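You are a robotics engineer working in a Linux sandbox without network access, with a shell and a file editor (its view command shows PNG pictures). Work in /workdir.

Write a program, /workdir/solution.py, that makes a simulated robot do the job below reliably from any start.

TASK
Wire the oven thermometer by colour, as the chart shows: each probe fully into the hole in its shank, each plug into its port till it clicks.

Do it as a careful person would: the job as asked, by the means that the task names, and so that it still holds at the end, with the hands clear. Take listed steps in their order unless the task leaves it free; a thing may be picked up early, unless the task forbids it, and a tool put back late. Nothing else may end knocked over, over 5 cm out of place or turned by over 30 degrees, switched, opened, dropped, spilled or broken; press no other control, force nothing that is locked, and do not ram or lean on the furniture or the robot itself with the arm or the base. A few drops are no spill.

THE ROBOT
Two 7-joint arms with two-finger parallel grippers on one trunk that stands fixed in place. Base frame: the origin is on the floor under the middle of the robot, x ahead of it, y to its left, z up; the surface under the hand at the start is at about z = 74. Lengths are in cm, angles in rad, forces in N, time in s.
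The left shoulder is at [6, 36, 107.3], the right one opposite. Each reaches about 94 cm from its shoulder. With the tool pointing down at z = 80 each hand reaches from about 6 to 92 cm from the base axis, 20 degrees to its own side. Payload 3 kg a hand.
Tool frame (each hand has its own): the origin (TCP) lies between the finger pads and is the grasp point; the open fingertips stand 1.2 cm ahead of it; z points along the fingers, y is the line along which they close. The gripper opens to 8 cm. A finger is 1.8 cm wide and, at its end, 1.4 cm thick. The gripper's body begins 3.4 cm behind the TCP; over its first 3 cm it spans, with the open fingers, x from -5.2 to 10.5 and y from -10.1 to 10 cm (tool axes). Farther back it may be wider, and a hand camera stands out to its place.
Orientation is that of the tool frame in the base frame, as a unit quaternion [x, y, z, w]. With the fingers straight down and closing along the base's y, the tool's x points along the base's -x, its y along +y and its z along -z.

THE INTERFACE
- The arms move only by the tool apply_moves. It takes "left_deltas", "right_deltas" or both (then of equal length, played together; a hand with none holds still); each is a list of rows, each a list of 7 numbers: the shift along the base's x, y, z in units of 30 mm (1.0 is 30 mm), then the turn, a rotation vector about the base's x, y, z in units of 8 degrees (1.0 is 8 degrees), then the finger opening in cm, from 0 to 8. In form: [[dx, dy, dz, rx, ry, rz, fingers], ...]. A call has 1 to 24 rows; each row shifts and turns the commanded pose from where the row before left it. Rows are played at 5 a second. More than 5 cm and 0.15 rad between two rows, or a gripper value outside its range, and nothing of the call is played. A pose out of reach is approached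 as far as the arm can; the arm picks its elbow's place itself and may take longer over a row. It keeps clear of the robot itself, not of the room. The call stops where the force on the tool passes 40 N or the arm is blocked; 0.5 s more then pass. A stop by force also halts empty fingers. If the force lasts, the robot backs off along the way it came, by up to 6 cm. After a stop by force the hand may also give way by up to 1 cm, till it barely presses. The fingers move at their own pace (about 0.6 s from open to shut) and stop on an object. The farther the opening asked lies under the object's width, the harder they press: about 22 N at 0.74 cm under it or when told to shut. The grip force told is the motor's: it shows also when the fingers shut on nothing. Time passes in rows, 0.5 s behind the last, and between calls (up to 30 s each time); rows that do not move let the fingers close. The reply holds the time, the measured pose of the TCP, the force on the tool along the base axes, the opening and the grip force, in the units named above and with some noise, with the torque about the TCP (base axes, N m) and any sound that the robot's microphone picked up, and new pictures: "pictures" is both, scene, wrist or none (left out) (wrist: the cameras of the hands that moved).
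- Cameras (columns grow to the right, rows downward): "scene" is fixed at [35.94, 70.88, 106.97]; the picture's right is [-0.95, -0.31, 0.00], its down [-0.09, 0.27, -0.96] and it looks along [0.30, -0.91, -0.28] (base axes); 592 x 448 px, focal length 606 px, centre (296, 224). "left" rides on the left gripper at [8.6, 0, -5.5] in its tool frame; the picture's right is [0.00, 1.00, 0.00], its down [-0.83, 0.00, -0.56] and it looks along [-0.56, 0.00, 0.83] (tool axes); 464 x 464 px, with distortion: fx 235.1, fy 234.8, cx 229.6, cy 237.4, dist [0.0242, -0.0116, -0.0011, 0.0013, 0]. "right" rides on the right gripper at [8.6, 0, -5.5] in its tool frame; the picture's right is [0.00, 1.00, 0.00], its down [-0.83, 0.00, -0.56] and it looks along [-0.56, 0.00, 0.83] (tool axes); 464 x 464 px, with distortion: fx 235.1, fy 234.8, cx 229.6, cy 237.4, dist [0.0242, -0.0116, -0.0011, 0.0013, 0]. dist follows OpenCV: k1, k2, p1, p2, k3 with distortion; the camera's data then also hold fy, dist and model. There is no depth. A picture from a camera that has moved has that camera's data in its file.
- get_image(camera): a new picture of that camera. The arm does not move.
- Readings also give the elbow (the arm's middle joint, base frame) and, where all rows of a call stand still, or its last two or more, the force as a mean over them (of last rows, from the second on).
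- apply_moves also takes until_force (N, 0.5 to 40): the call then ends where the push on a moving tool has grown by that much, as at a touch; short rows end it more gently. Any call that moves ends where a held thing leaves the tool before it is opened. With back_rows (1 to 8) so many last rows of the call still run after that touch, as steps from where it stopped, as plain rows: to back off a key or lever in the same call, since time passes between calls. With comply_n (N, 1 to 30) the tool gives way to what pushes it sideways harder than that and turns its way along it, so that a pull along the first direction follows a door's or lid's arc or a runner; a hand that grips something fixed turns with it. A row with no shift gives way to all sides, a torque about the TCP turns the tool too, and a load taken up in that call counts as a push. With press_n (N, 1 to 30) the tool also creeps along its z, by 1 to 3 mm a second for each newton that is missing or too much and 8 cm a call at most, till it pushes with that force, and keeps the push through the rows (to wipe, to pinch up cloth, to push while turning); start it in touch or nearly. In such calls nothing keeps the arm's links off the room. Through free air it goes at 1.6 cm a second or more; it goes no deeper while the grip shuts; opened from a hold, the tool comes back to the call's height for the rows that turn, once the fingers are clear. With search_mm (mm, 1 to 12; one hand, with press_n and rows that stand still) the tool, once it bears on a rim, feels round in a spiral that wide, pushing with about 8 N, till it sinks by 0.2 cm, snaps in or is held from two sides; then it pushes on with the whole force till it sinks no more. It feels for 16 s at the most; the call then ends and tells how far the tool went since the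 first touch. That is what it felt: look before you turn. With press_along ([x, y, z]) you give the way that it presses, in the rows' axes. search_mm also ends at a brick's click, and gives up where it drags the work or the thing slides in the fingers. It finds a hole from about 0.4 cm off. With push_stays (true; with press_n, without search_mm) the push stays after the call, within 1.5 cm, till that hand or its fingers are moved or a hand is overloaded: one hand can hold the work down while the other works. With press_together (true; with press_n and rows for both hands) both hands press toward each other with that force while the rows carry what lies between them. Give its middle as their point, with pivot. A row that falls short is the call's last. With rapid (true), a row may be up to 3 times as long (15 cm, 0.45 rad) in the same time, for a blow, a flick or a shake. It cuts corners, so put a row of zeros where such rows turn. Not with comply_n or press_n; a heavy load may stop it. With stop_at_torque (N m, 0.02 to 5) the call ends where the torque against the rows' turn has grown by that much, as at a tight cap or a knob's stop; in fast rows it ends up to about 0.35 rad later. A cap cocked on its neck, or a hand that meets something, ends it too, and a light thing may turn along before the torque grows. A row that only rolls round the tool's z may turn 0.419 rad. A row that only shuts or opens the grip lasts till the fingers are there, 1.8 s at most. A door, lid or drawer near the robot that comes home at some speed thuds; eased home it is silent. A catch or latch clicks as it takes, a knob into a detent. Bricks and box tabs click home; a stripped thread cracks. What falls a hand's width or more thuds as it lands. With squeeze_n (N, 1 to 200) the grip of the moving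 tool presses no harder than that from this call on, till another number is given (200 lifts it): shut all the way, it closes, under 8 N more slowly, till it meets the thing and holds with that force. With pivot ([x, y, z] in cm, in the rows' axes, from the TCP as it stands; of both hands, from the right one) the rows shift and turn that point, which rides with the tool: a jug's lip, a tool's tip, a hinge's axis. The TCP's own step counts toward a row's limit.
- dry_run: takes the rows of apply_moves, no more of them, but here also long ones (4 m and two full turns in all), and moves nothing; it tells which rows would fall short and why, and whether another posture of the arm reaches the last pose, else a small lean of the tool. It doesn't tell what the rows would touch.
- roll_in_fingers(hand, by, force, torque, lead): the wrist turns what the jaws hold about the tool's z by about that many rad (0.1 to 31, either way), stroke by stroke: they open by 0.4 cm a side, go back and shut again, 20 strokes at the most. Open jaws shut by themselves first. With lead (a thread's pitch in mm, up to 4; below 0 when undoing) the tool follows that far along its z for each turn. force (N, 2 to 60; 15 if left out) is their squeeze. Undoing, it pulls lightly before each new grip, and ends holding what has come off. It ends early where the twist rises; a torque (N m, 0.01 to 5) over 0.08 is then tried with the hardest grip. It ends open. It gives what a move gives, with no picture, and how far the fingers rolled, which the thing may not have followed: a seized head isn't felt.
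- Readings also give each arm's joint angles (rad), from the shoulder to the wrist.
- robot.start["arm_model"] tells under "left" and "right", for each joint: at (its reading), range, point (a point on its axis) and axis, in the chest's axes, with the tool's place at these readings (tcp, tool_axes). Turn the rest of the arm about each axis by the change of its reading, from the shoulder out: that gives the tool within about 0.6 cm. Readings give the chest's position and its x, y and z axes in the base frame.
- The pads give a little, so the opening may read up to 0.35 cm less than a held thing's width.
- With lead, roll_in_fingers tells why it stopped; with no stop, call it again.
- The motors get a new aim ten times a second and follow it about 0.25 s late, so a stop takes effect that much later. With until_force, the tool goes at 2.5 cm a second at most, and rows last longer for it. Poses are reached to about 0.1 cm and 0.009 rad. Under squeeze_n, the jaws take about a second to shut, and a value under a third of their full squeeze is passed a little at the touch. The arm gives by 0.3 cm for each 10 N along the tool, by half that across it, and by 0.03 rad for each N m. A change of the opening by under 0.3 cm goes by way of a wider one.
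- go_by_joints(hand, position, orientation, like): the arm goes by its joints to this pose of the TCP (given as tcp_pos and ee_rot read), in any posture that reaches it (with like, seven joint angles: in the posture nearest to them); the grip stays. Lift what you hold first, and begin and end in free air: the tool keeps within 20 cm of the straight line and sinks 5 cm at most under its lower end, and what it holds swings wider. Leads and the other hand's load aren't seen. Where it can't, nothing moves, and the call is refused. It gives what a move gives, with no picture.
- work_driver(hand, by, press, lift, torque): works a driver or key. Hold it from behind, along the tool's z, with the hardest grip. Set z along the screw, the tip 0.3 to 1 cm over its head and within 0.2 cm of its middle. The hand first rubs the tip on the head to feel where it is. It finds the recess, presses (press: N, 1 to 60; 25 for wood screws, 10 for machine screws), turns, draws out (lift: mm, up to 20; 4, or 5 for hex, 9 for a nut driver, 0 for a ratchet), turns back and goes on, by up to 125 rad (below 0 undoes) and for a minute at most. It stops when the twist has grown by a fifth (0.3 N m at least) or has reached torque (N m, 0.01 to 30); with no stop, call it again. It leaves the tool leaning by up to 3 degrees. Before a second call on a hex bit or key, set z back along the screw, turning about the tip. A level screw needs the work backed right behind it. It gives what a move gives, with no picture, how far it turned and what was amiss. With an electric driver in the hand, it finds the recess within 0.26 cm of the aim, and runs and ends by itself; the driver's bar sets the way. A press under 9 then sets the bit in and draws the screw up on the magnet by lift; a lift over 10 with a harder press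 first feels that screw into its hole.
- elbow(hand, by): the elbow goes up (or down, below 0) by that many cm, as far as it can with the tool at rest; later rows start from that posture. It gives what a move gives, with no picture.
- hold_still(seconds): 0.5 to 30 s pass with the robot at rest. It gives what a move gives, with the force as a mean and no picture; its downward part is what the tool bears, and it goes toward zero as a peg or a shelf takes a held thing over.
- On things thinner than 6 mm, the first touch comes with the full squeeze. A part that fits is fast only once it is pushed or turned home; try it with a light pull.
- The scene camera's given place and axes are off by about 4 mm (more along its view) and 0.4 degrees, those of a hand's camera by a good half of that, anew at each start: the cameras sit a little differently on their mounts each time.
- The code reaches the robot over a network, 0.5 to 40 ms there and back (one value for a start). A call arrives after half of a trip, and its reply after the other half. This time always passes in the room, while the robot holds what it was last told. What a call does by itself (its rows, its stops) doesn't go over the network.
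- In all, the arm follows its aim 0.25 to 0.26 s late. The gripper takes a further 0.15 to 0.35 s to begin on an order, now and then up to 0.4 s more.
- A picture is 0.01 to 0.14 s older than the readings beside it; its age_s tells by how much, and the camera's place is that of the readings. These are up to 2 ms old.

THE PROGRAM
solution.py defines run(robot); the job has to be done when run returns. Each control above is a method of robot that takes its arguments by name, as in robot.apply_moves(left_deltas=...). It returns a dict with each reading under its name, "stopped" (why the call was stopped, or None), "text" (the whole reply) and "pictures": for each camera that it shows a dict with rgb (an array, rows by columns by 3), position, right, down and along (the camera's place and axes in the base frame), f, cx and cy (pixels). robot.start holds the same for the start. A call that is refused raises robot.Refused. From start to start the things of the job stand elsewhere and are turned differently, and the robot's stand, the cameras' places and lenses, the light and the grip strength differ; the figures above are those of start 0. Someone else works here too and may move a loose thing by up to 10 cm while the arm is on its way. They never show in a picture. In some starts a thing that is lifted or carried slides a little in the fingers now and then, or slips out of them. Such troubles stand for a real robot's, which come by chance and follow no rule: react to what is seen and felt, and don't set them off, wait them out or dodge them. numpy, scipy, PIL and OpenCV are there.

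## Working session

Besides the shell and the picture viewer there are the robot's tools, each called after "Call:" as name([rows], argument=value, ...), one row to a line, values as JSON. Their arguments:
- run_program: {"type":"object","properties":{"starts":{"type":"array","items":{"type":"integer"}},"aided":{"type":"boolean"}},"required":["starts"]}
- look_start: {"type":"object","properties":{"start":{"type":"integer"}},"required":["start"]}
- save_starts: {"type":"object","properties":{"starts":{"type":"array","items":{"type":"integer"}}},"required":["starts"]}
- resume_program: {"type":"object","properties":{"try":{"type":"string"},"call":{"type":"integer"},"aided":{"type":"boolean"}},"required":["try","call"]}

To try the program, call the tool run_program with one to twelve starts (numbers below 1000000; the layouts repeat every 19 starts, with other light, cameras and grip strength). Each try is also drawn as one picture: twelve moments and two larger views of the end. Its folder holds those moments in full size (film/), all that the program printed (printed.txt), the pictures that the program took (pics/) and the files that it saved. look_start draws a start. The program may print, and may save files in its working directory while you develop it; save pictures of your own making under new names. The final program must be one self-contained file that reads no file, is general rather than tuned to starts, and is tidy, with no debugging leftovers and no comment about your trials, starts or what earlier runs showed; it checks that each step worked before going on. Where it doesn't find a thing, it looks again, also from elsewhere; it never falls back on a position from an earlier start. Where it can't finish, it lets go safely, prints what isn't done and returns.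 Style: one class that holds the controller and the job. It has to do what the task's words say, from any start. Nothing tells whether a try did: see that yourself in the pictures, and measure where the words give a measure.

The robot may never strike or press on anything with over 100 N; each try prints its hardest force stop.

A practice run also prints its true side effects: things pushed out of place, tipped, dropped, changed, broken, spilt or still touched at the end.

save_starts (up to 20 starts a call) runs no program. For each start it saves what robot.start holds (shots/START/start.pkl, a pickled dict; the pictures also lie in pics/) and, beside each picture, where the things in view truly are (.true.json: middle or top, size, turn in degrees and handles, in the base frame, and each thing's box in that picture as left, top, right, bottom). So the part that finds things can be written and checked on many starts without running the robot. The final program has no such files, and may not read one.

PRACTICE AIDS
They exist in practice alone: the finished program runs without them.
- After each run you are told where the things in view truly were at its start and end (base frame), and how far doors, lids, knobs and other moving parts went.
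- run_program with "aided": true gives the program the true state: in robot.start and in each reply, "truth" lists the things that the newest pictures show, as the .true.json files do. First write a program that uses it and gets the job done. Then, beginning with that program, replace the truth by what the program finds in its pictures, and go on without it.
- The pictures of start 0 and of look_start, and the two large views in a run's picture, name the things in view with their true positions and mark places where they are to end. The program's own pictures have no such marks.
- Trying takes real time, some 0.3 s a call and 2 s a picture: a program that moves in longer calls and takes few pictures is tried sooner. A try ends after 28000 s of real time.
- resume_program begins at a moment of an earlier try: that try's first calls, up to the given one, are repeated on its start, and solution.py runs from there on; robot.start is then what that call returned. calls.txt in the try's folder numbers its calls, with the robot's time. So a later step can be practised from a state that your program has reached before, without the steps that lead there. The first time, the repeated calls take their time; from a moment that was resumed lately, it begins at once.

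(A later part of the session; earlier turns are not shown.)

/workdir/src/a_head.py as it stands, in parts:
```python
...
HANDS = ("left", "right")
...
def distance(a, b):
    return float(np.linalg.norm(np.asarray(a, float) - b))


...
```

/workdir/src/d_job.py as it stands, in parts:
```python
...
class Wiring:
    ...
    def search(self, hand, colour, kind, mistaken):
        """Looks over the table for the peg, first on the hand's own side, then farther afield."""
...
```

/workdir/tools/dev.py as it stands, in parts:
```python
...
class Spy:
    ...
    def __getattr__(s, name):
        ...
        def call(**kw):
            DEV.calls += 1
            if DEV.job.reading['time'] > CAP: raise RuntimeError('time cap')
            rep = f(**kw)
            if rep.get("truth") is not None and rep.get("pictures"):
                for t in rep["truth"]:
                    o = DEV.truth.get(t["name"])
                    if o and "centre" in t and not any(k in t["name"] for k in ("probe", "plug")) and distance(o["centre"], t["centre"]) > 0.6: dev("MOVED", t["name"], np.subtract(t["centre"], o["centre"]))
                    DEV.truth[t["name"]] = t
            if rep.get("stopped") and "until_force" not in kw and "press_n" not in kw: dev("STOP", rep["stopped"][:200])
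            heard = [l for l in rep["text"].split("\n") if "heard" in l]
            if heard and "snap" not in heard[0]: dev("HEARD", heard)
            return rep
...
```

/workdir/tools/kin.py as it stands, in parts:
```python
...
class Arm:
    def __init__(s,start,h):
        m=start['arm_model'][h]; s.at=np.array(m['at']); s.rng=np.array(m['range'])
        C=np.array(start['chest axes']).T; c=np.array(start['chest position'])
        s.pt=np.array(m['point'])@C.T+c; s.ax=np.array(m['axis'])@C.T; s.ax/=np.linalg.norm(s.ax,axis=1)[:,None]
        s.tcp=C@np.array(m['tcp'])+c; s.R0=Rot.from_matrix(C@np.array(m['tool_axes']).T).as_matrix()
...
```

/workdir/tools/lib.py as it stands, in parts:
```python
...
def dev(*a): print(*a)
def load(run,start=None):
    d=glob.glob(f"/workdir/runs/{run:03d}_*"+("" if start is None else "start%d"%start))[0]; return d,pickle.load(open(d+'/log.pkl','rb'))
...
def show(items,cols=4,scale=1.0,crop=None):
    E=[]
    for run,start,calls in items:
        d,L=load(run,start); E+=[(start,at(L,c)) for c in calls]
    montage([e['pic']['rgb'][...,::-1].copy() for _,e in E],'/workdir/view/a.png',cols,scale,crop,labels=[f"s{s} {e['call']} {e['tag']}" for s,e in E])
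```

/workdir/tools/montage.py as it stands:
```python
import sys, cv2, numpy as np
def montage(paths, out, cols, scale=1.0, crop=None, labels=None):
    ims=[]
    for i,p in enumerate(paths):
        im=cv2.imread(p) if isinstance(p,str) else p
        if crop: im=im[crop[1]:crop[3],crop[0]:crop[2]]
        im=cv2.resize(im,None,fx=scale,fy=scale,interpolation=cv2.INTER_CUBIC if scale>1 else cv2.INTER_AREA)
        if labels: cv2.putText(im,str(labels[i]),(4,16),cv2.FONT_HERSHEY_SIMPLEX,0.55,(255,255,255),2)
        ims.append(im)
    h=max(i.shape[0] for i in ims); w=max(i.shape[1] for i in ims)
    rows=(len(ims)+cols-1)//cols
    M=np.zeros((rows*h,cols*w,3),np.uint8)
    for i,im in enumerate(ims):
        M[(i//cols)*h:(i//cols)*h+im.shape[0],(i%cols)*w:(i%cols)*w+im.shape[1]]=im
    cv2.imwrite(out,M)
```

```bash
cd /workdir && grep -H -E "MOVED|STOP|HEARD|short|stopped|mistaken|no plan|failed" runs/008_*/dev.txt | sed 's/runs.008_//; s/.dev.txt//' | cut -c1-150 | grep -v start11 | head -70; python3 tools/brief.py 8 11 100 | cut -c1-1500
```

```text
start0:[216 366s] MOVED yellow tomato half [-6.6  6.8  0. ]
start0:[221 372s] MOVED yellow tomato half [ 6.6 -6.8  0. ]
start0:[221 372s] MOVED yellow tomato half [-6.6  6.8  0. ]
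start1:[209 355s] MOVED yellow tomato half [-6.6  6.8  0. ]
start1:[214 361s] MOVED yellow tomato half [ 6.6 -6.8  0. ]
start1:[214 361s] MOVED yellow tomato half [-6.6  6.8  0. ]
start10:[165 288s] MOVED yellow-tied lamb shank [-0.5 -0.4  0. ]
start10:[177 310s] MOVED yellow tomato half [-6.6  6.8  0. ]
start10:[182 316s] MOVED yellow tomato half [ 6.6 -6.8  0. ]
start10:[182 316s] MOVED yellow tomato half [-6.6  6.8  0. ]
start12:[204 348s] MOVED red-tied lamb shank [-1.2 -1.6 -0.3]
start14:[5 12s] short left ([58.19 -5.91 89.68] -70 -34) ([58.35 -5.53 91.48] -67.20 -33.01) (0.34 1.12 0.84 0.94 -0.85 1.92 -0.17)
start14:[79 172s] MOVED yellow-tied lamb shank [1.7 2.4 0.2]
start14:[117 260s] MOVED red-tied lamb shank [ 0.7 -0.8  0. ]
start14:[117 260s] MOVED yellow-tied lamb shank [ 0.7 -0.5 -0.3]
start14:[247 473s] MOVED yellow tomato half [-6.6  6.8  0. ]
start14:[252 478s] MOVED yellow tomato half [ 6.6 -6.8  0. ]
start14:[252 478s] MOVED yellow tomato half [-6.6  6.8  0. ]
start15:[37 78s] take failed [-0.   -0.02  0.37] 2.46
start15:[81 151s] MOVED yellow tomato half [-6.6  6.8  0. ]
start15:[86 157s] MOVED yellow tomato half [ 6.6 -6.8  0. ]
start15:[86 157s] MOVED yellow tomato half [-6.6  6.8  0. ]
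start15:[110 197s] MOVED yellow tomato half [ 6.6 -6.8  0. ]
start15:[203 351s] MOVED yellow tomato half [-6.6  6.8  0. ]
start15:[209 361s] MOVED yellow tomato half [ 6.6 -6.8  0. ]
start15:[209 361s] MOVED yellow tomato half [-6.6  6.8  0. ]
start15:[260 439s] MOVED yellow tomato half [ 6.6 -6.8  0. ]
start15:[274 461s] short right ([54.72  4.98 78.71] 64.60 45.06) ([54.78  4.97 79.42] 64.92 45.09) (0.37 0.70 0.36 1.90 2.20 0.19 -2.71)
start3:[186 322s] MOVED red-tied lamb shank [-2.2 -0.8  0. ]
start3:[198 345s] MOVED red-tied lamb shank [ 2.7  2.  -0.1]
start3:[226 398s] MOVED red-tied lamb shank [-2.6  0.9  0.3]
start3:[252 437s] MOVED yellow tomato half [-6.6  6.8  0. ]
start3:[257 443s] MOVED yellow tomato half [ 6.6 -6.8  0. ]
start3:[257 443s] MOVED yellow tomato half [-6.6  6.8  0. ]
start4:[3 8s] short left ([63.04 -1.51 90.29] 0 -12) ([62.96 -1.07 90.72] 0.00 -12.05) (0.41 0.69 0.18 1.47 -0.01 1.17 0.56)
start4:[71 127s] MOVED goat cheese round [6.7 0.  0. ]
start4:[76 134s] MOVED goat cheese round [-6.7  0.   0. ]
start4:[76 134s] MOVED goat cheese round [6.7 0.  0. ]
start4:[208 356s] MOVED goat cheese round [-6.7  0.   0. ]
start5:[59 108s] MOVED goat cheese round [6.7 0.  0. ]
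start5:[71 130s] MOVED goat cheese round [-6.7  0.   0. ]
start7:[189 323s] MOVED yellow tomato half [-6.6  6.8  0. ]
start7:[194 329s] MOVED yellow tomato half [ 6.6 -6.8  0. ]
start7:[194 329s] MOVED yellow tomato half [-6.6  6.8  0. ]
start9:[18 39s] short right ([58.98  3.2  89.68] 70 -34) ([59.12  3.18 90.66] 69.96 -34.03) (0.13 1.40 1.44 1.01 -1.42 2.15 -0.11)
start9:[72 131s] MOVED goat cheese round [6.7 0.  0. ]
start9:[84 153s] MOVED goat cheese round [-6.7  0.   0. ]
start9:[238 404s] MOVED goat cheese round [6.7 0.  0. ]
start9:[243 409s] MOVED goat cheese round [-6.7  0.   0. ]
start9:[290 485s] MOVED blue-tied lamb shank [-2.2  0.4  0. ]
== 008_start11
table 74.02
33:yr 0.88 CROWD reloc1.12 45:yr 0.98 took1.14 held0.55/-0.04 sock0.83/0.04 met1.26 push(0.08,0.02,3.63) 114s] 
e8 e5 e3 72:rr 0.93 took1.14 held0.64/-0.03 sock0.83/0.05 met0.14 sear(-0.12,0.08,3.59) 156s] 
e1 97:gr 0.94 reloc1.14 109:gr 0.97 CROWD reloc1.12 121:gr 0.92 CROWD <[122 222s] unreached right ([ 50.01 -23.27  75.54] -180.00 0) right hand would fall short: row 15, 1> <[123 222s] unreached right ([ 50.01 -24.77  75.54] -180.00 0) right hand would fall short: row 15, 1> <[124 222s] unreached right ([ 49.71 -23.27  75.54] -180.00 0) right hand would fall short: row 15, 1> <[125 222s] unreached right ([ 49.71 -24.77  75.54] -180.00 0) right hand would fall short: row 15, 1> <[126 222s] unreached right ([ 50.31 -23.27  75.54] -180.00 0) right hand would fall short: row 15, 1> <[127 222s] unreached right ([ 50.31 -24.77  75.54] -180.00 0) right hand would fall short: row 15, 1> <[128 222s] unreached right ([ 49.41 -23.27  75.54] -180.00 0) right hand would fall short: row 15, 1> <[129 222s] unreached right ([ 49.41 -24.77  75.54] -180.00 0) right hand would fall short: row 15, 1> <[130 222s] unreached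 right ([ 50.61 -23.27  75.54] -180.00 0) right hand would fall short: row 15, 1> <[131 222s] unreached right ([ 50.61 -24.77  75.54] -180.00 0) right hand would fall short: row 15, 1> <[132 222s] unreached right ([ 49.11 -23.27  75.54] -180.00 0) right hand would fall short: row 15, 1> <[133 222s] unreached right ([ 49.11 -24.77  75.54] -180.00 0) right hand would fall short: row 15, 1> <[134 222s] unreached right ([ 50.91 -23.27  75.54] -180.00 0) right hand would fall short: row 15, 1> <[135 222s] unreached right ([ 50.91 -24.77  75.54] -180.00 0) right hand would fall short:
e0 594:yl 0.88 CROWD reloc1.15 606:yl 0.99 took1.18 held0.55/0.01 sock1.00/0.06 met0.29 sear(-0.,0.09,1.47) 487s] 
e1 628:rl 0.94 took1.15 held0.65/-0.01 sock1.00/0.08 met0.22 sear(0.23,0.07,1.43) 527s] 
e2 653:gl 0.93 reloc1.13 665:gl 0.94 CROWD reloc1.13 677:gl 0.98 took1.18 held0.70/0.00 sock1.00/0.02 met0.12 sear(-0.,0.,1.47) 617s] 
e1 depth 703:bl 0.70 reloc1.15 715:bl 0.82 took1.14 held0.45/-0.01 sock1.00/0.04 met0.14 sear(-0.02,-0.,1.46) 680s] 
e1 <[739 700s] end cpu 49.38>
```

```bash
cd /workdir && sed -n 1,40p runs/008_start14/dev.txt | cut -c1-230; python3 - <<'E'
exec(open('/workdir/tools/lib.py').read())
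d,L=load(8,14)
print([(e['call'],e['tag']) for e in L if 40<e['call']<118])
E
```

```text
[5 12s] short left ([58.19 -5.91 89.68] -70 -34) ([58.35 -5.53 91.48] -67.20 -33.01) (0.34 1.12 0.84 0.94 -0.85 1.92 -0.17)
[15 30s] posture left (-1.65 0.65 1.87 2.39 -0.72 1.10 0.66)
[29 60s] fit [8 8 7 6 8 8 8 8 7 7 7 8] [0.09 0.17 0.55] [-0.05  0.14 -0.07 -0.06 -0.03 -0.06 -0.2  -0.07  0.07  0.06 -0.04 -0.31]
[29 60s] calibrated table 74.00 [54.06 -0.16 77.2 ] [ 65.09   9.    79.95  65.31   2.2   79.94  65.52  -4.6   79.94  65.74 -11.4   79.93]
[33 68s] found yellow probe 0.91 0.94 [49.84 14.13 74.62] -8.15 err[-0.07  0.03  0.02] tilt90 yaw82.0 crowding [0.02 0.   0.   0.  ] flat True handy False
[33 68s] crowding [0.  0.  0.  0.  0.  0.  0.  0.  0.  0.  0.  0.1 0.2 0.2 0.2 0.2 0.2 0.1 0.1 0.1 0.1 0.1]
[38 77s] relocate -2.10 ([51.91 13.84 75.46] -8.15 0) ([57.67 24.99 75.52] -40.00 0) True 1.15
[45 91s] found yellow probe 0.94 0.99 [56.12 26.35 74.62] -40.77 err[ 0.05 -0.01  0.02] tilt90 yaw49.0 crowding [0. 0. 0. 0.] flat True handy True
[50 97s] took 1.15 0.99 [1.36 0.1  2.91] [0.71 0.03 0.71] err[0.05 0.02 0.02] tilt90 yaw49.0
[55 105s] held 0.51 -0.03 err[ 0.02 -0.1   0.04] tilt3 yaw43.0 1.15
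[55 105s] socket 0.78 [-0.02  0.    0.  ]
[58 109s] met [-0.04  0.07] 0.02
[59 126s] searched [0.36 0.14] 0.36 False (-0.20 -1.20 5.60)
[63 131s] held 0.41 -0.28 err[ 0.13 -0.08 -0.01] tilt7 yaw48.0 1.15
[63 131s] socket 0.79 [0.01 0.03 0.  ]
[66 136s] met [-0.02 -0.01] 0.34
[67 154s] searched [-0.49  0.35] 5.14 False (-0.30 -0.30 1.70)
[68 158s] pressed 15 [-0.5   0.39] 6.29 False
[69 161s] pressed 20 [-0.51  0.41] 6.34 False
[70 164s] pressed 26 [-0.59  0.5 ] 6.45 False
[70 164s] RESULT yellow probe True False
[71 165s] ease [-8.4  4.6 25.9]
[73 167s] ease [-0.2 -0.9  3.5]
[75 169s] ease [-0.1  0.3  3.9]
[79 172s] MOVED yellow-tied lamb shank [1.7 2.4 0.2]
[83 182s] found red probe 0.94 0.99 [43.35 26.67 74.62] -35.10 err[0.03 0.06 0.02] tilt90 yaw56.0 crowding [0. 0. 0. 0.] flat True handy True
[88 188s] took 1.20 0.99 [1.44 0.   2.7 ] [ 0.7  -0.01  0.71] err[0.04 0.06 0.02] tilt90 yaw56.0
[93 196s] held 0.70 -0.02 err[-0.03 -0.07 -0.02] tilt3 yaw43.0 1.19
[93 196s] socket 0.77 [ 0.06 -0.11  0.  ]
[96 200s] met [-0.05  0.05] 0.06
[97 218s] searched [-0.16  0.09] 0.19 False (1.60 -0.60 7.70)
[101 222s] held 0.65 -0.04 err[ 0.15 -0.22 -0.04] tilt9 yaw43.0 1.19
[101 222s] socket 0.80 [0.01 0.01 0.  ]
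[104 227s] met [-0.01 -0.01] 0.58
[105 241s] searched [-0.55  0.2 ] 4.55 False (0.60 0.80 0.70)
[106 245s] pressed 15 [-0.58  0.46] 5.18 False
[107 248s] pressed 20 [-0.27 -0.09] 6.81 False
[108 251s] pressed 26 [-0.28 -0.08] 7.46 False
[108 251s] RESULT red probe True False
[109 252s] ease [ 0.6 -1.9 24.5]
[(45, 'inspect<fetch'), (50, 'take<fetch'), (55, 'set_in<connect'), (63, 'set_in<connect'), (79, 'let_go<connect'), (81, 'look_at<search'), (83, 'inspect<fetch'), (88, 'take<fetch'), (93, 'set_in<connect'), (101, 'set_in<connect'), (117, 'let_go<connect')]
```

```bash
cd /workdir && sed -i 's/if o and "centre" in t and not any(k in t\["name"\] for k in ("probe", "plug"))/if o and "centre" in t and any(k in t["name"] for k in ("shank", "thermometer"))/' tools/dev.py && python3 - <<'E'
exec(open('/workdir/tools/lib.py').read())
import re
for d in sorted(glob.glob('/workdir/runs/00[78]_*')):
    L=pickle.load(open(d+'/log.pkl','rb'))
    out=[];ff=[]
    for e in L:
        if 'held' in e:
            p=e['held']; t=[t for t in e['truth'] if t['name']==p.colour+' '+p.kind]
            if t: out.append(f"{p.colour[0]}{p.kind[1]}:{t[0]['tilt']}")
            ff.append(e['read'][e['cam']+'_finger_force'])
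    print(d[-8:],np.mean(ff).round(1),' '.join(out))
print(L[-1]['truth'][:3])
E
```

```text
_start13 37.0 yr:1 rr:1 gr:0 br:0 yl:1 rl:1 gl:6 bl:1
7_start2 37.1 yr:2 rr:0 gr:2 br:1 yl:5 rl:1 gl:1 bl:1
7_start6 19.9 yr:1 rr:1 gr:1 gr:1 br:0 yl:1 rl:2 gl:2 bl:1
7_start8 24.8 yr:1 rr:2 rr:2 gr:1 br:1 yl:0 rl:1 gl:3 bl:1
8_start0 22.0 yr:1 rr:1 gr:1 br:1 yl:2 rl:1 gl:0 bl:0
8_start1 25.0 yr:0 rr:1 gr:1 br:1 yl:2 rl:0 gl:1 bl:1
_start10 22.9 yr:1 rr:0 gr:1 br:1 yl:0 rl:0 gl:1 bl:1
_start11 27.0 yr:1 rr:1 br:1 yl:1 rl:1 gl:1 bl:1
_start12 38.1 yr:1 rr:1 rr:1 gr:1 br:1 yl:0 rl:1 gl:3 bl:1
_start14 21.2 yr:3 yr:7 rr:3 rr:9 gr:0 br:1 yl:1 rl:2 gl:1 bl:1
_start15 41.0 yr:1 rr:1 gr:1 br:1 yl:1 rl:2 gl:1 bl:1
8_start3 39.0 yr:1 rr:1 rr:0 gr:0 br:1 yl:1 rl:1 gl:1 bl:1
8_start4 22.9 yr:1 rr:0 gr:1 br:1 yl:1 rl:1 gl:2 bl:0
8_start5 33.8 yr:1 rr:1 gr:1 br:1 yl:1 rl:1 gl:3 bl:1
8_start7 34.7 yr:1 rr:1 gr:1 br:1 yl:1 rl:1 gl:2 bl:3
8_start9 43.0 yr:2 rr:0 gr:1 br:1 yl:3 rl:1 gl:1 bl:1
[{'name': 'red probe lead', 'centre': [65.4, 5.7, 81.9], 'corners': [[54.2, 1.4, 81.8], [54.7, 1.0, 83.1], [72.1, 7.0, 84.1], [69.3, 9.9, 76.0]], 'top_z': 87.2}, {'name': 'red plug', 'centre': [54.4, 1.5, 78.4], 'size': [1.2, 1.2, 5.0], 'yaw': -95.0, 'tilt': 0, 'foot_top_z': [75.9, 80.9]}, {'name': 'red probe', 'centre': [65.6, 6.5, 80.7], 'size': [1.2, 1.2, 8.6], 'yaw': 44.0, 'tilt': 0, 'foot_top_z': [76.4, 85.0]}]
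```

```bash
cd /workdir && python3 - <<'E'
exec(open('/workdir/tools/lib.py').read())
show([(8,14,[50,55,63,88,93,101])],3,1.0)
E
```

```text
(no output)
```

View /workdir/view/a.png

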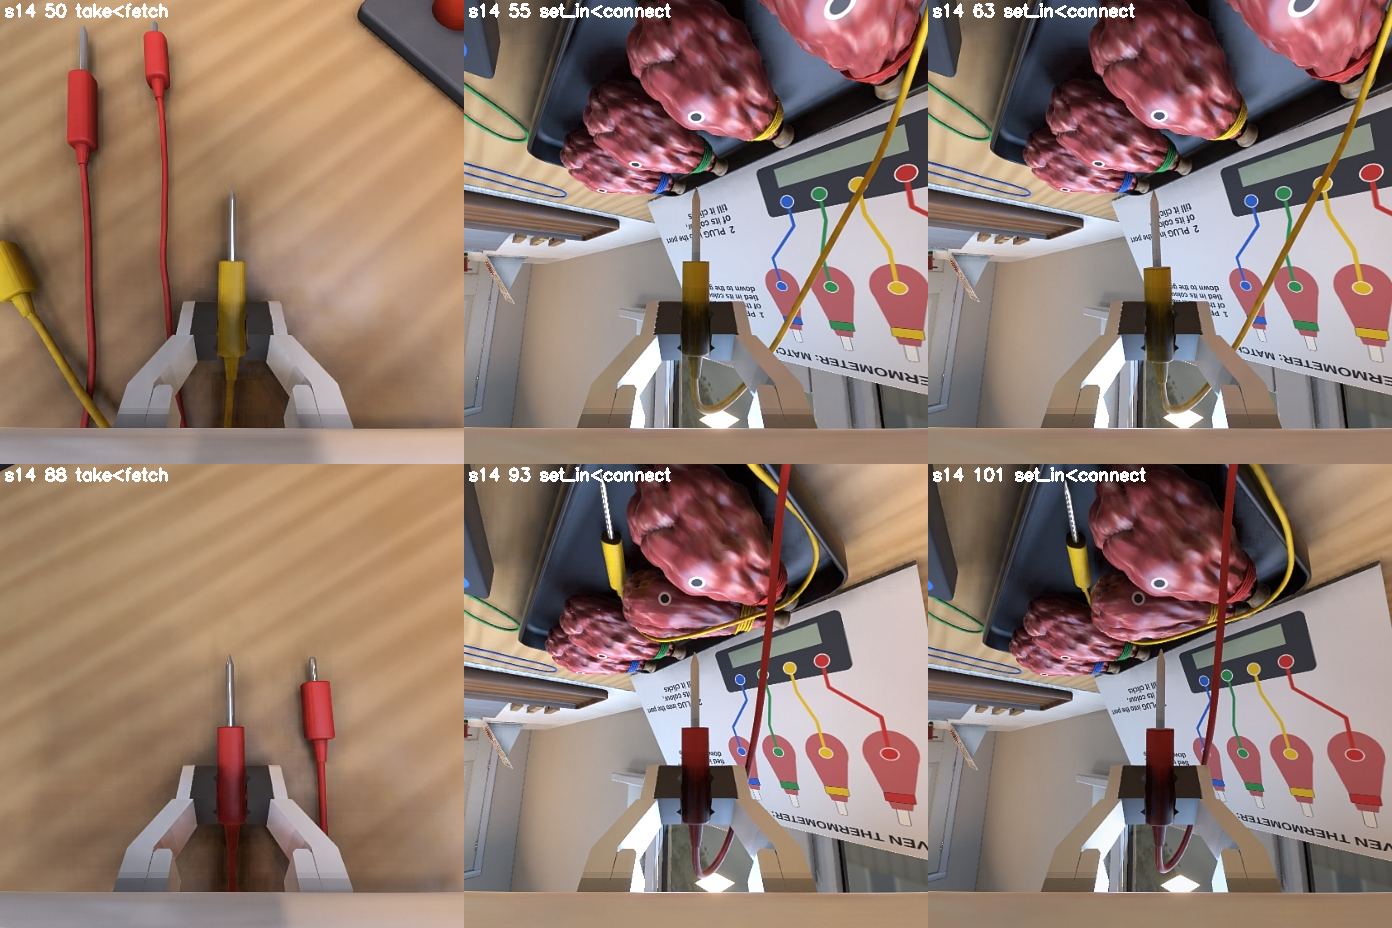

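```bash
cd /workdir && awk -F'[[ ]' '$2>=155 && $2<=227' runs/008_start3/dev.txt | grep -v "\] crowding" | cut -c1-200; echo; awk -F'[[ ]' '$2>=180 && $2<=205' runs/008_start12/dev.txt | grep -v "\] crowding"| cut -c1-200; echo;  awk -F'[[ ]' '$2>=270 && $2<=305' runs/008_start9/dev.txt | grep -v "\] crowding"| cut -c1-200; python3 - <<'E'
exec(open('/workdir/tools/lib.py').read())
show([(8,3,[155,161,186,198]),(8,12,[188,192,204]),(8,9,[274,290])],3,1.0)
E
```

```text
[161 273s] depth (0.81 [63.82 11.71 75.  ] [-0.31  0.92 -0.23] err[-0.04 -0.    0.25] tilt68 yaw77.0)
[161 273s] found yellow plug 0.75 0.81 [63.82 11.71 75.  ] -71.35 err[-0.04 -0.    0.25] tilt68 yaw77.0 crowding [0.36 0.14 0.12 0.1 ] flat False handy False
[166 284s] relocate 1.40 ([63.38 13.   75.52] -71.35 0) ([55.16 21.32 75.54] -60.00 0) False 0.00
[174 297s] depth (0.81 [63.81 11.71 74.98] [-0.31  0.92 -0.24] err[-0.05  0.    0.25] tilt68 yaw72.0)
[174 297s] found yellow plug 0.73 0.81 [63.81 11.71 74.98] -71.23 err[-0.05  0.    0.25] tilt68 yaw72.0 crowding [0.35 0.1  0.1  0.1 ] flat False handy False
[179 308s] relocate 1.40 ([63.37 13.   75.48] -71.23 0) ([55.16 21.32 75.54] -60.00 0) True 0.20
[186 322s] MOVED red-tied lamb shank [-2.2 -0.8  0. ]
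[186 322s] found yellow plug 0.81 0.79 [58.18 18.19 74.64] -47.41 err[ 0.02 -0.12 -0.06] tilt89 yaw43.0 crowding [0.08 0.31 0.35 0.35] flat True handy False
[191 332s] relocate 1.10 ([57.43 19.   75.48] -47.41 0) ([49.02 19.32 75.54] -40.00 0) True 0.24
[198 345s] MOVED red-tied lamb shank [ 2.7  2.  -0.1]
[202 352s] depth (0.83 [58.06 16.17 74.51] [-0.68  0.73 -0.09] err[ 0.11 -0.03 -0.08] tilt89 yaw46.0)
[202 352s] found yellow plug 0.79 0.84 [58.06 16.14 74.64] -45.90 err[ 0.12 -0.05 -0.06] tilt89 yaw46.0 crowding [0.11 0.11 0.07 0.07] flat True handy False
[207 362s] relocate -1.90 ([59.38 14.78 75.48] -45.90 0) ([58.31 21.47 75.54] -60.00 0) True 1.20
[214 375s] found yellow plug 0.84 0.98 [58.26 22.38 74.64] -44.29 err[ 0.05 -0.09 -0.16] tilt83 yaw48.0 crowding [0.34 0.34 0.33 0.25] flat True handy False
[219 385s] relocate -1.30 ([59.19 21.47 75.48] -44.29 0) ([50.85 20.77 75.54] -40.00 0) True 1.14
[226 398s] MOVED red-tied lamb shank [-2.6  0.9  0.3]
[226 398s] found yellow plug 0.98 0.91 [50.61 21.01 74.64] -27.81 err[ 0.08 -0.01  0.04] tilt90 yaw64.0 crowding [0.27 0.27 0.19 0.15] flat True handy True

[182 313s] found yellow plug 0.90 0.91 [55.99 26.76 74.62] -29.13 err[-0.05  0.02  0.02] tilt90 yaw63.0 crowding [0.83 0.84 0.87 0.87] flat True handy False
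[187 321s] relocate -1.30 ([57.13 26.12 75.46] -29.13 0) ([61.87 33.15 75.52] -40.00 0) True 1.14
[194 335s] found yellow plug 0.91 0.98 [60.84 33.97 74.62] -41.16 err[-0.03 -0.05  0.02] tilt90 yaw51.0 crowding [0.   0.   0.02 0.06] flat True handy True
[199 341s] took 1.12 0.98 [0.57 0.02 2.14] [0.71 0.02 0.7 ] err[-0.04 -0.03  0.02] tilt90 yaw-133.0
[204 348s] MOVED red-tied lamb shank [-1.2 -1.6 -0.3]
[204 349s] held 0.48 -0.03 err[-0.03 -0.04 -0.04] tilt0 yaw-68.0 1.12
[204 349s] socket 1.00 [ 0.02 -0.03  0.  ]

[273 458s] relocate -1.30 ([ 47.05 -13.8   75.47] 32.41 0) ([ 48.3  -20.96  75.53] 60.00 0) True 1.15
[280 472s] found green plug 0.88 0.90 [ 48.08 -21.99  74.63] 61.89 err[-0.   -0.02  0.03] tilt90 yaw152.0 crowding [0.17 0.17 0.13 0.09] flat True handy True
[285 478s] took 1.14 0.87 [0.68 0.01 2.15] [ 0.7  -0.01  0.71] err[-0.04 -0.01  0.03] tilt90 yaw153.0
[290 485s] MOVED blue-tied lamb shank [-2.2  0.4  0. ]
[290 486s] held 0.56 -0.03 err[ 0.03  0.03 -0.06] tilt1 yaw152.0 1.13
[290 486s] socket 1.00 [-0.02 -0.07  0.  ]
[293 491s] met [-0.    0.05] 0.50
[294 492s] pushed [-0.02  0.01] 1.24 False (-0.30 1.90 7.70)
[295 496s] pressed 15 [-0.    0.01] 1.41 True
[295 496s] RESULT green plug True True
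[296 497s] ease [-0.9  0.3 14.8]
[298 498s] ease [1.9 3.6 5. ]
[300 500s] ease [0.9 2.7 4.2]
```

View /workdir/view/a.png

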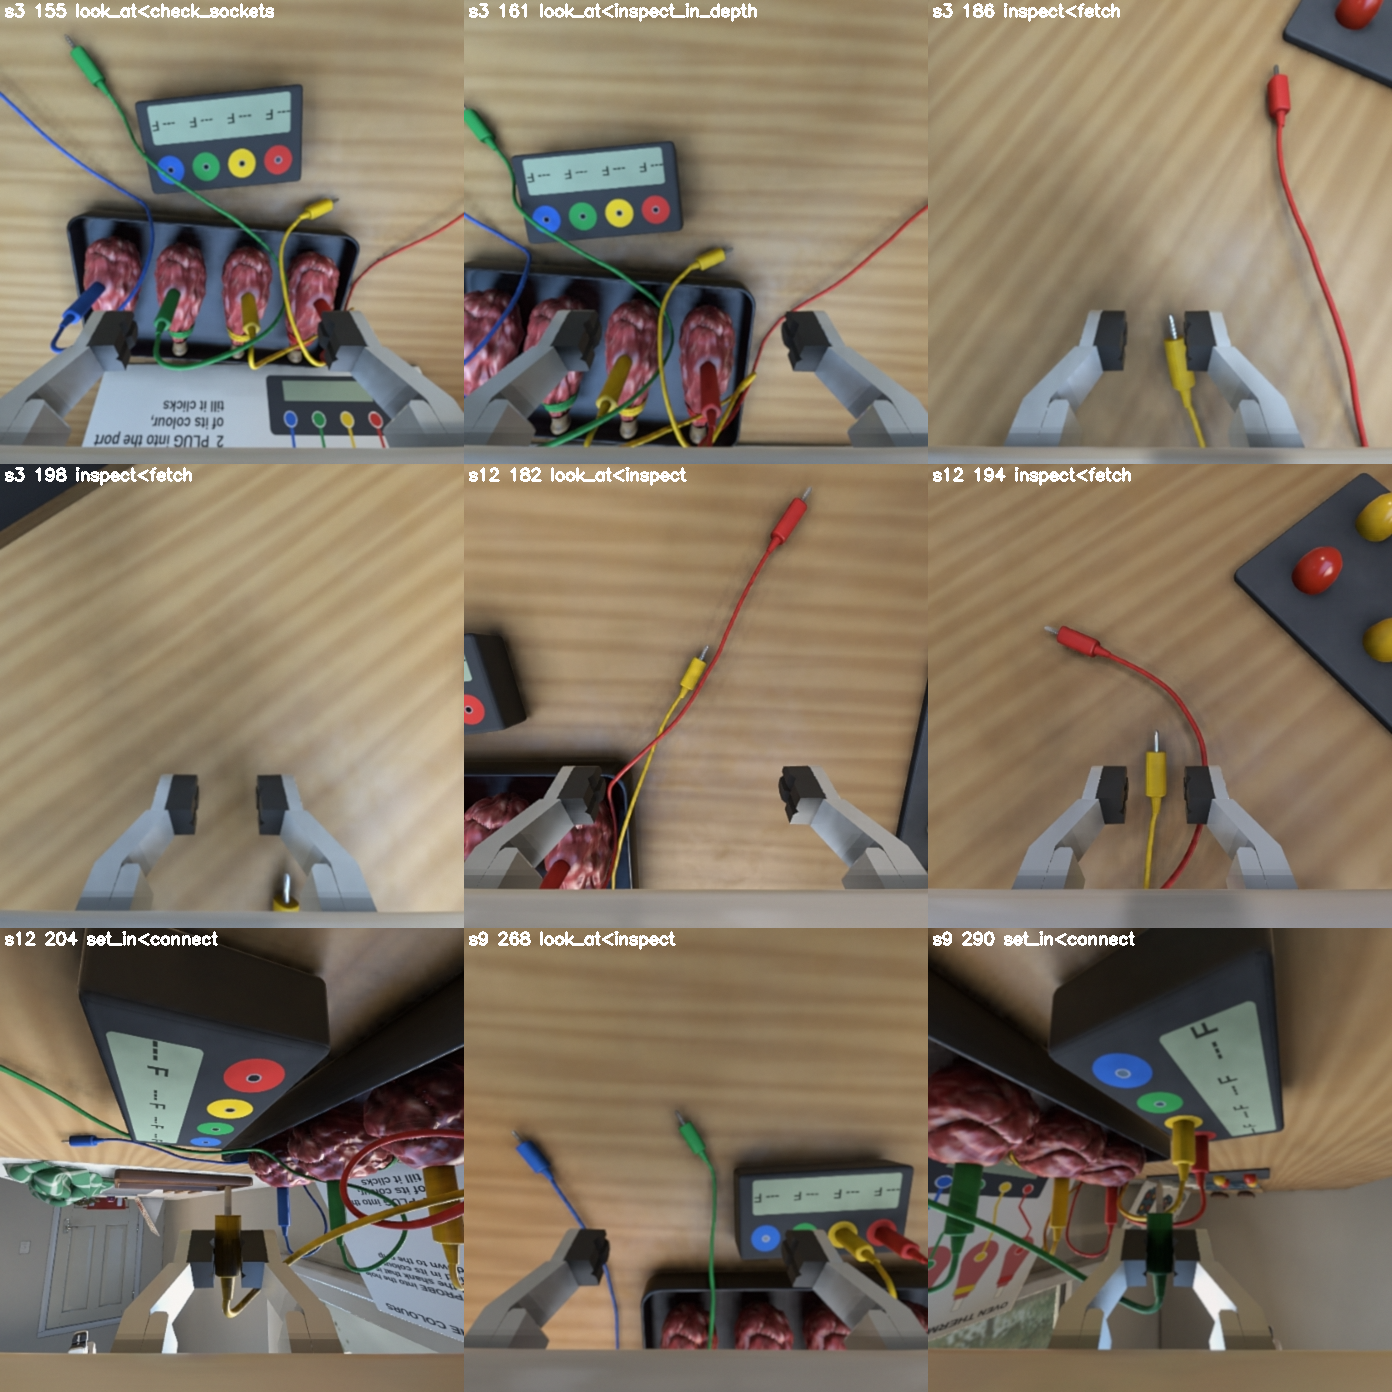

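```bash
cd /workdir && python3 - <<'E'
exec(open('/workdir/tools/lib.py').read())
d,L=load(8,3)
last=None
for e in L:
    t=[t for t in e['truth'] if t['name']=='yellow plug']
    if t and (last is None or distance(last,t[0]['centre'])>.5): print(e['call'],e['tag'],t[0]['centre'],t[0]['yaw']); last=t[0]['centre']
    if e['call']>160: break
E=[]
for s in [0,1,4,5,7,9,10,12,15,11]:
    d,L=load(8,s)
    e=[e for e in L if e['tag'].endswith('check_sockets') and len(e['seated'])>=(4 if s!=11 else 3)][0]
    E.append((8,s,[e['call']]))
show([(8,3,[56,58,68,78,86])]+E,5,0.72)
E
```

```text
4 look_at<calibrate [44.9, 21.9, 74.6] 105.0
42 set_in<connect [46.2, 22.7, 74.6] 86.0
68 set_in<connect [64.4, 11.6, 75.8] 99.0
70 look_at<check_sockets [63.9, 10.4, 74.8] 159.0
85 let_go<connect [64.2, 10.7, 75.1] 80.0
```

View /workdir/view/a.png

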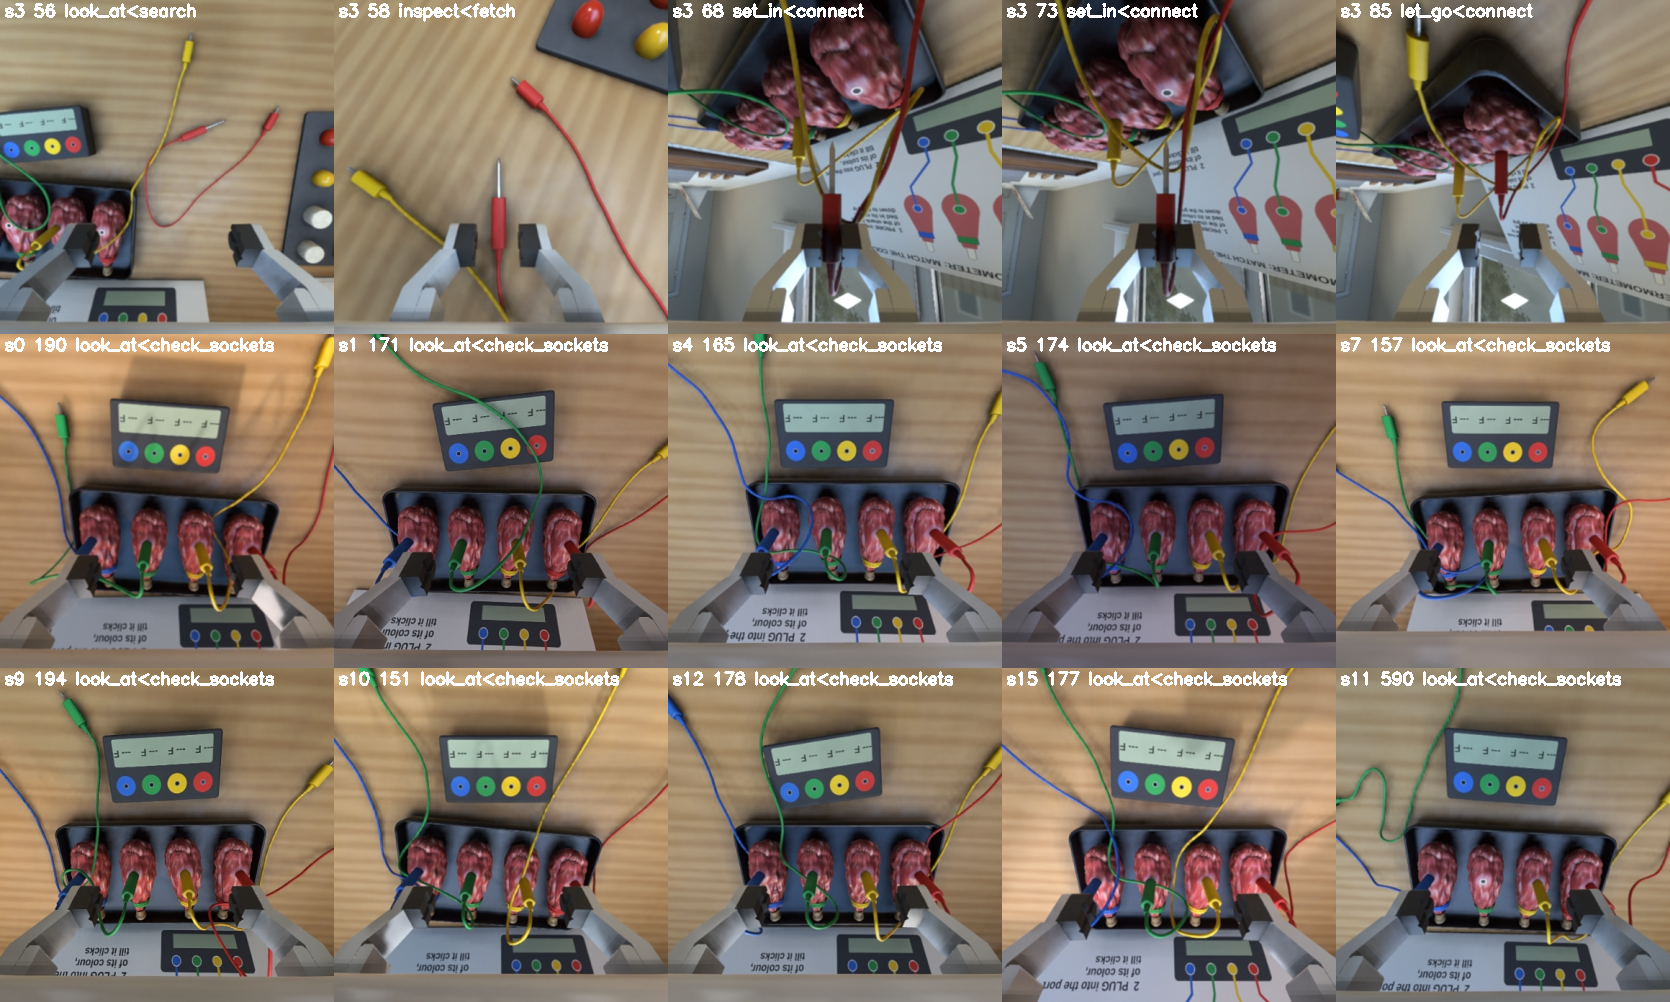

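```bash
cd /workdir
awk -F'[[ ]' '$2>=95 && $2<=175' runs/008_start11/dev.txt | grep -v unreached | cut -c1-200 | head -20; grep -m1 unreached runs/008_start11/dev.txt; python3 - <<'E'
exec(open('/workdir/tools/lib.py').read())
import re
E=[]
for d in sorted(glob.glob('/workdir/runs/00[78]_*')):
    run,s=int(d.split('/')[-1][:3]),int(d.split('start')[-1]); n=0
    for l in open(d+'/dev.txt'):
        if ' found ' in l and max(map(float,re.search(r'crowding \[(.*?)\]',l).group(1).split()))>.3:
            c=int(l.split()[0][1:])
            if s==11 and 125<c<590: continue
            E.append((run,s,[c]))
print(len(E))
show(E,6,0.6)
E
```

```text
[97 175s] found green probe 0.98 0.94 [39.98 -9.35 74.64] -4.27 err[-0.02  0.    0.04] tilt90 yaw86.0 crowding [0.08 0.07 0.05 0.04] flat True handy False
[97 175s] crowding [0.1 0.1 0.1 0.1 0.1 0.1 0.1 0.1 0.1 0.  0.1 0.3 0.3 0.3 0.3 0.2 0.2 0.2 0.2 0.2 0.2 0.2]
[102 184s] relocate -2.10 ([42.08 -9.5  75.48] -4.27 0) ([ 47.76 -19.95  75.54] 60.00 0) True 1.14
[109 198s] found green probe 0.94 0.97 [ 46.91 -21.78  74.64] 75.03 err[-0.01  0.    0.04] tilt90 yaw165.0 crowding [0.34 0.33 0.23 0.04] flat True handy True
[109 198s] crowding [0.3 0.2 0.2 0.2 0.1 0.  0.  0.  0.  0.  0.1 0.2 0.2 0.3 0.3 0.3 0.3 0.3 0.3 0.3 0.3 0.2]
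[114 207s] relocate -2.10 ([ 47.45 -19.75  75.48] 75.03 0) ([ 59.76 -25.95  75.54] 60.00 0) True 1.12
[121 222s] found green probe 0.97 0.92 [ 57.19 -28.06  74.64] 107.80 err[ 0.08 -0.09  0.04] tilt90 yaw-162.0 crowding [0.35 0.35 0.22 0.01] flat True handy False
[121 222s] crowding [0.4 0.4 0.3 0.3 0.3 0.  0.  0.  0.  0.  0.1 0.3 0.3 0.3 0.3 0.2 0.2 0.2 0.2 0.2 0.2 0.2]
[137 222s] no plan 2
[141 230s] found green probe 0.81 0.91 [ 57.19 -28.04  74.64] 107.32 err[ 0.08 -0.07  0.04] tilt90 yaw-162.0 crowding [0.02 0.02 0.02 0.02] flat True handy False
[141 230s] crowding [0.  0.  0.  0.  0.  0.  0.  0.  0.  0.  0.  0.2 0.2 0.2 0.2 0.2 0.2 0.2 0.2 0.2 0.2 0.2]
[157 230s] no plan 2
[161 237s] found green probe 0.82 0.91 [ 57.17 -28.05  74.64] 107.22 err[ 0.07 -0.08  0.04] tilt90 yaw-162.0 crowding [0.02 0.02 0.02 0.01] flat True handy False
[161 237s] crowding [0.  0.  0.  0.  0.  0.  0.  0.  0.  0.  0.  0.2 0.2 0.2 0.2 0.2 0.2 0.2 0.2 0.2 0.2 0.2]
[122 222s] unreached right ([ 50.01 -23.27  75.54] -180.00 0) right hand would fall short: row 15, 16, 17 (row 15: joint 7 at its end (1 is at the shoulder); short by 1.8 cm and 0.454 rad; another posture of the arm reaches the last pose)
16
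```

View /workdir/view/a.png

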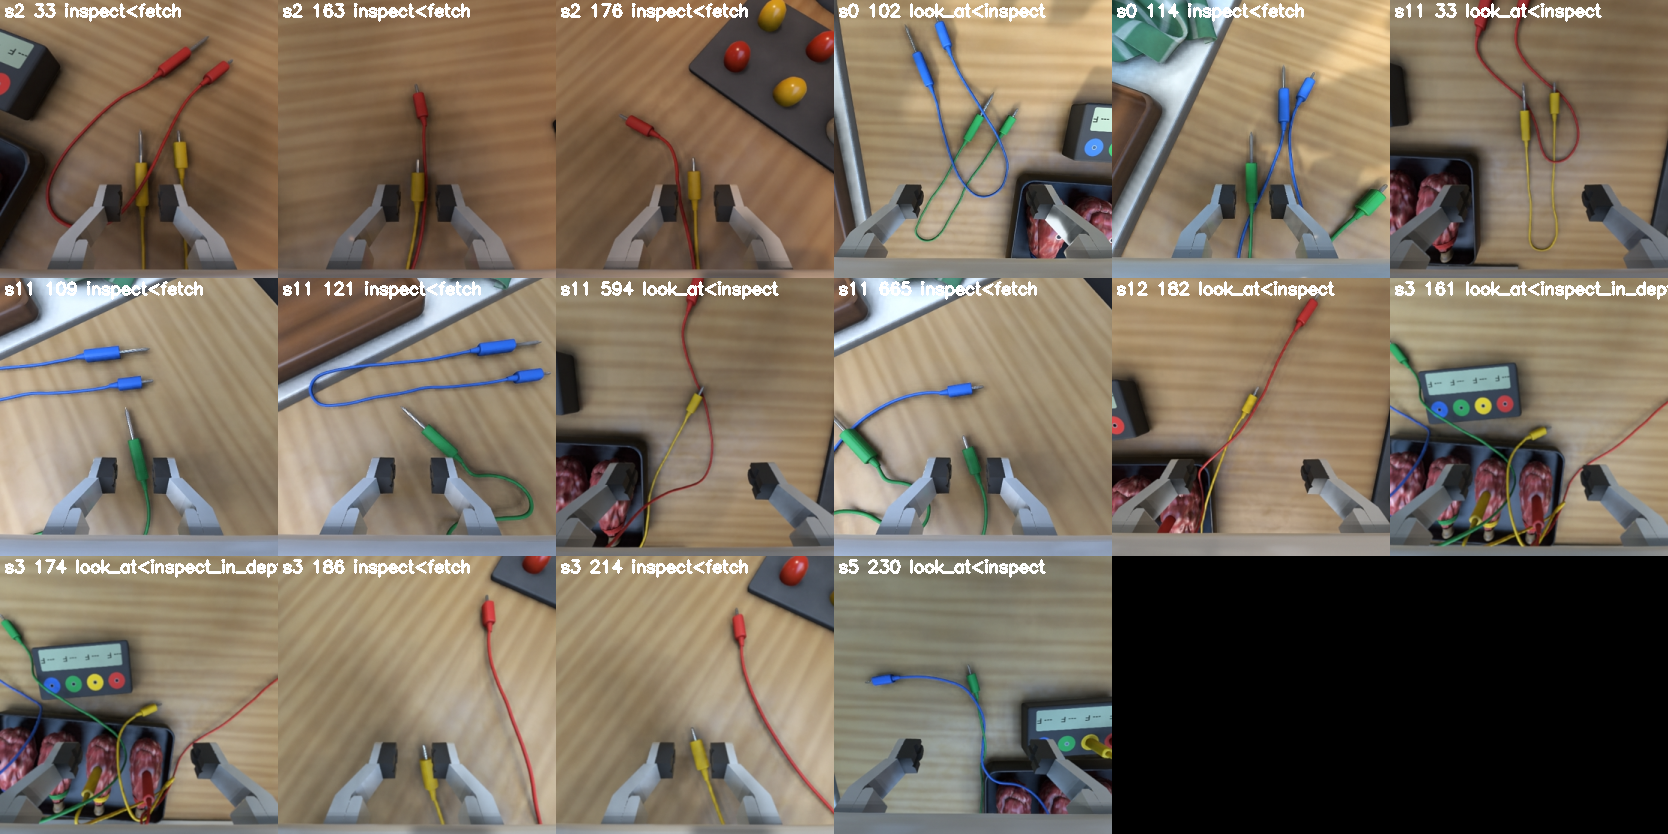

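```bash
cd /workdir && python3 - <<'E'
exec(open('/workdir/tools/lib.py').read())
import re
for d in sorted(glob.glob('/workdir/runs/00[78]_*')):
    L=pickle.load(open(d+'/log.pkl','rb')); T={}; out=[]
    txt=open(d+'/dev.txt').read()
    first={}
    for m in re.finditer(r'\[(\d+) \d+s\] found (\w+) ',txt): first.setdefault(m.group(2),int(m.group(1)))
    mate={'yellow':'yellow','red':'yellow','green':'green','blue':'green'}
    for e in L:
        for t in e['truth']:
            n=t['name']; w=n.split()
            if n.endswith(('probe','plug')) and e['call']<=first[mate[w[0]]] or 'thermo' in n or 'tray' in n or 'board' in n or 'towel' in n:
                if n in T and distance(T[n],t['centre'])>.4: out.append((e['call'],n,np.subtract(t['centre'],T[n]).round(1).tolist()))
                T[n]=t['centre']
    print(d[-8:],out)
S=pickle.load(open('/workdir/shots/0/start.pkl','rb'))
for h in HANDS: print([j['range'] for j in S['arm_model'][h]['joints']] if 'joints' in S['arm_model'][h] else S['arm_model'][h])
E
```

```text
_start13 []
7_start2 []
7_start6 []
7_start8 []
8_start0 []
8_start1 []
_start10 []
_start11 []
_start12 []
_start14 []
_start15 []
8_start3 []
8_start4 []
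8_start5 []
8_start7 []
8_start9 []
{'at': [0.24487, -0.03962, 0.12531, 2.2438, 0.00611, 0.93707, 0.36669], 'range': [[-2.86234, 2.86234], [-1.72788, 1.72788], [-2.86234, 2.86234], [0.10472, 3.03687], [-2.86234, 2.86234], [-0.57596, 3.12414], [-3.64774, 2.07694]], 'point': [[6.0, 36.0, 0.0], [6.0, 36.0, 0.0], [4.78, 36.3, 31.58], [12.47, 33.32, 31.9], [45.9, 20.44, 15.81], [45.9, 20.44, 15.81], [54.12, 17.29, 5.11]], 'axis': [[0.0, 0.0, -1.0], [0.2424, 0.9702, 0.0], [0.0385, -0.0096, -0.9992], [0.3616, 0.9323, 0.005], [-0.7524, 0.2887, 0.5921], [0.3582, 0.9336, 0.0], [-0.0001, 0.0, 1.0]], 'slides': [False, False, False, False, False, False, False], 'tcp': [54.12, 17.29, -4.89], 'tool_axes': [[-1.0, -0.0003, -0.0001], [-0.0003, 1.0, 0.0], [0.0001, 0.0, -1.0]]}
{'at': [0.1206, -0.04276, 0.08273, 2.12249, 0.00401, 1.06168, 0.20089], 'range': [[-2.86234, 2.86234], [-1.72788, 1.72788], [-2.86234, 2.86234], [0.10472, 3.03687], [-2.86234, 2.86234], [-0.57596, 3.12414], [-3.64774, 2.07694]], 'point': [[6.0, -36.0, 0.0], [6.0, -36.0, 0.0], [4.66, -36.16, 31.57], [12.73, -34.5, 31.92], [49.52, -26.96, 20.41], [49.52, -26.96, 20.41], [58.14, -25.2, 9.71]], 'axis': [[0.0, 0.0, 1.0], [-0.1203, 0.9927, 0.0], [-0.0425, -0.0051, 0.9991], [-0.2018, 0.9794, -0.0035], [0.8556, 0.1745, -0.4873], [-0.1999, 0.9798, 0.0], [0.0001, 0.0, -1.0]], 'slides': [False, False, False, False, False, False, False], 'tcp': [58.14, -25.2, -0.29], 'tool_axes': [[-1.0, -0.0004, -0.0001], [-0.0004, 1.0, 0.0], [0.0001, 0.0, -1.0]]}
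```

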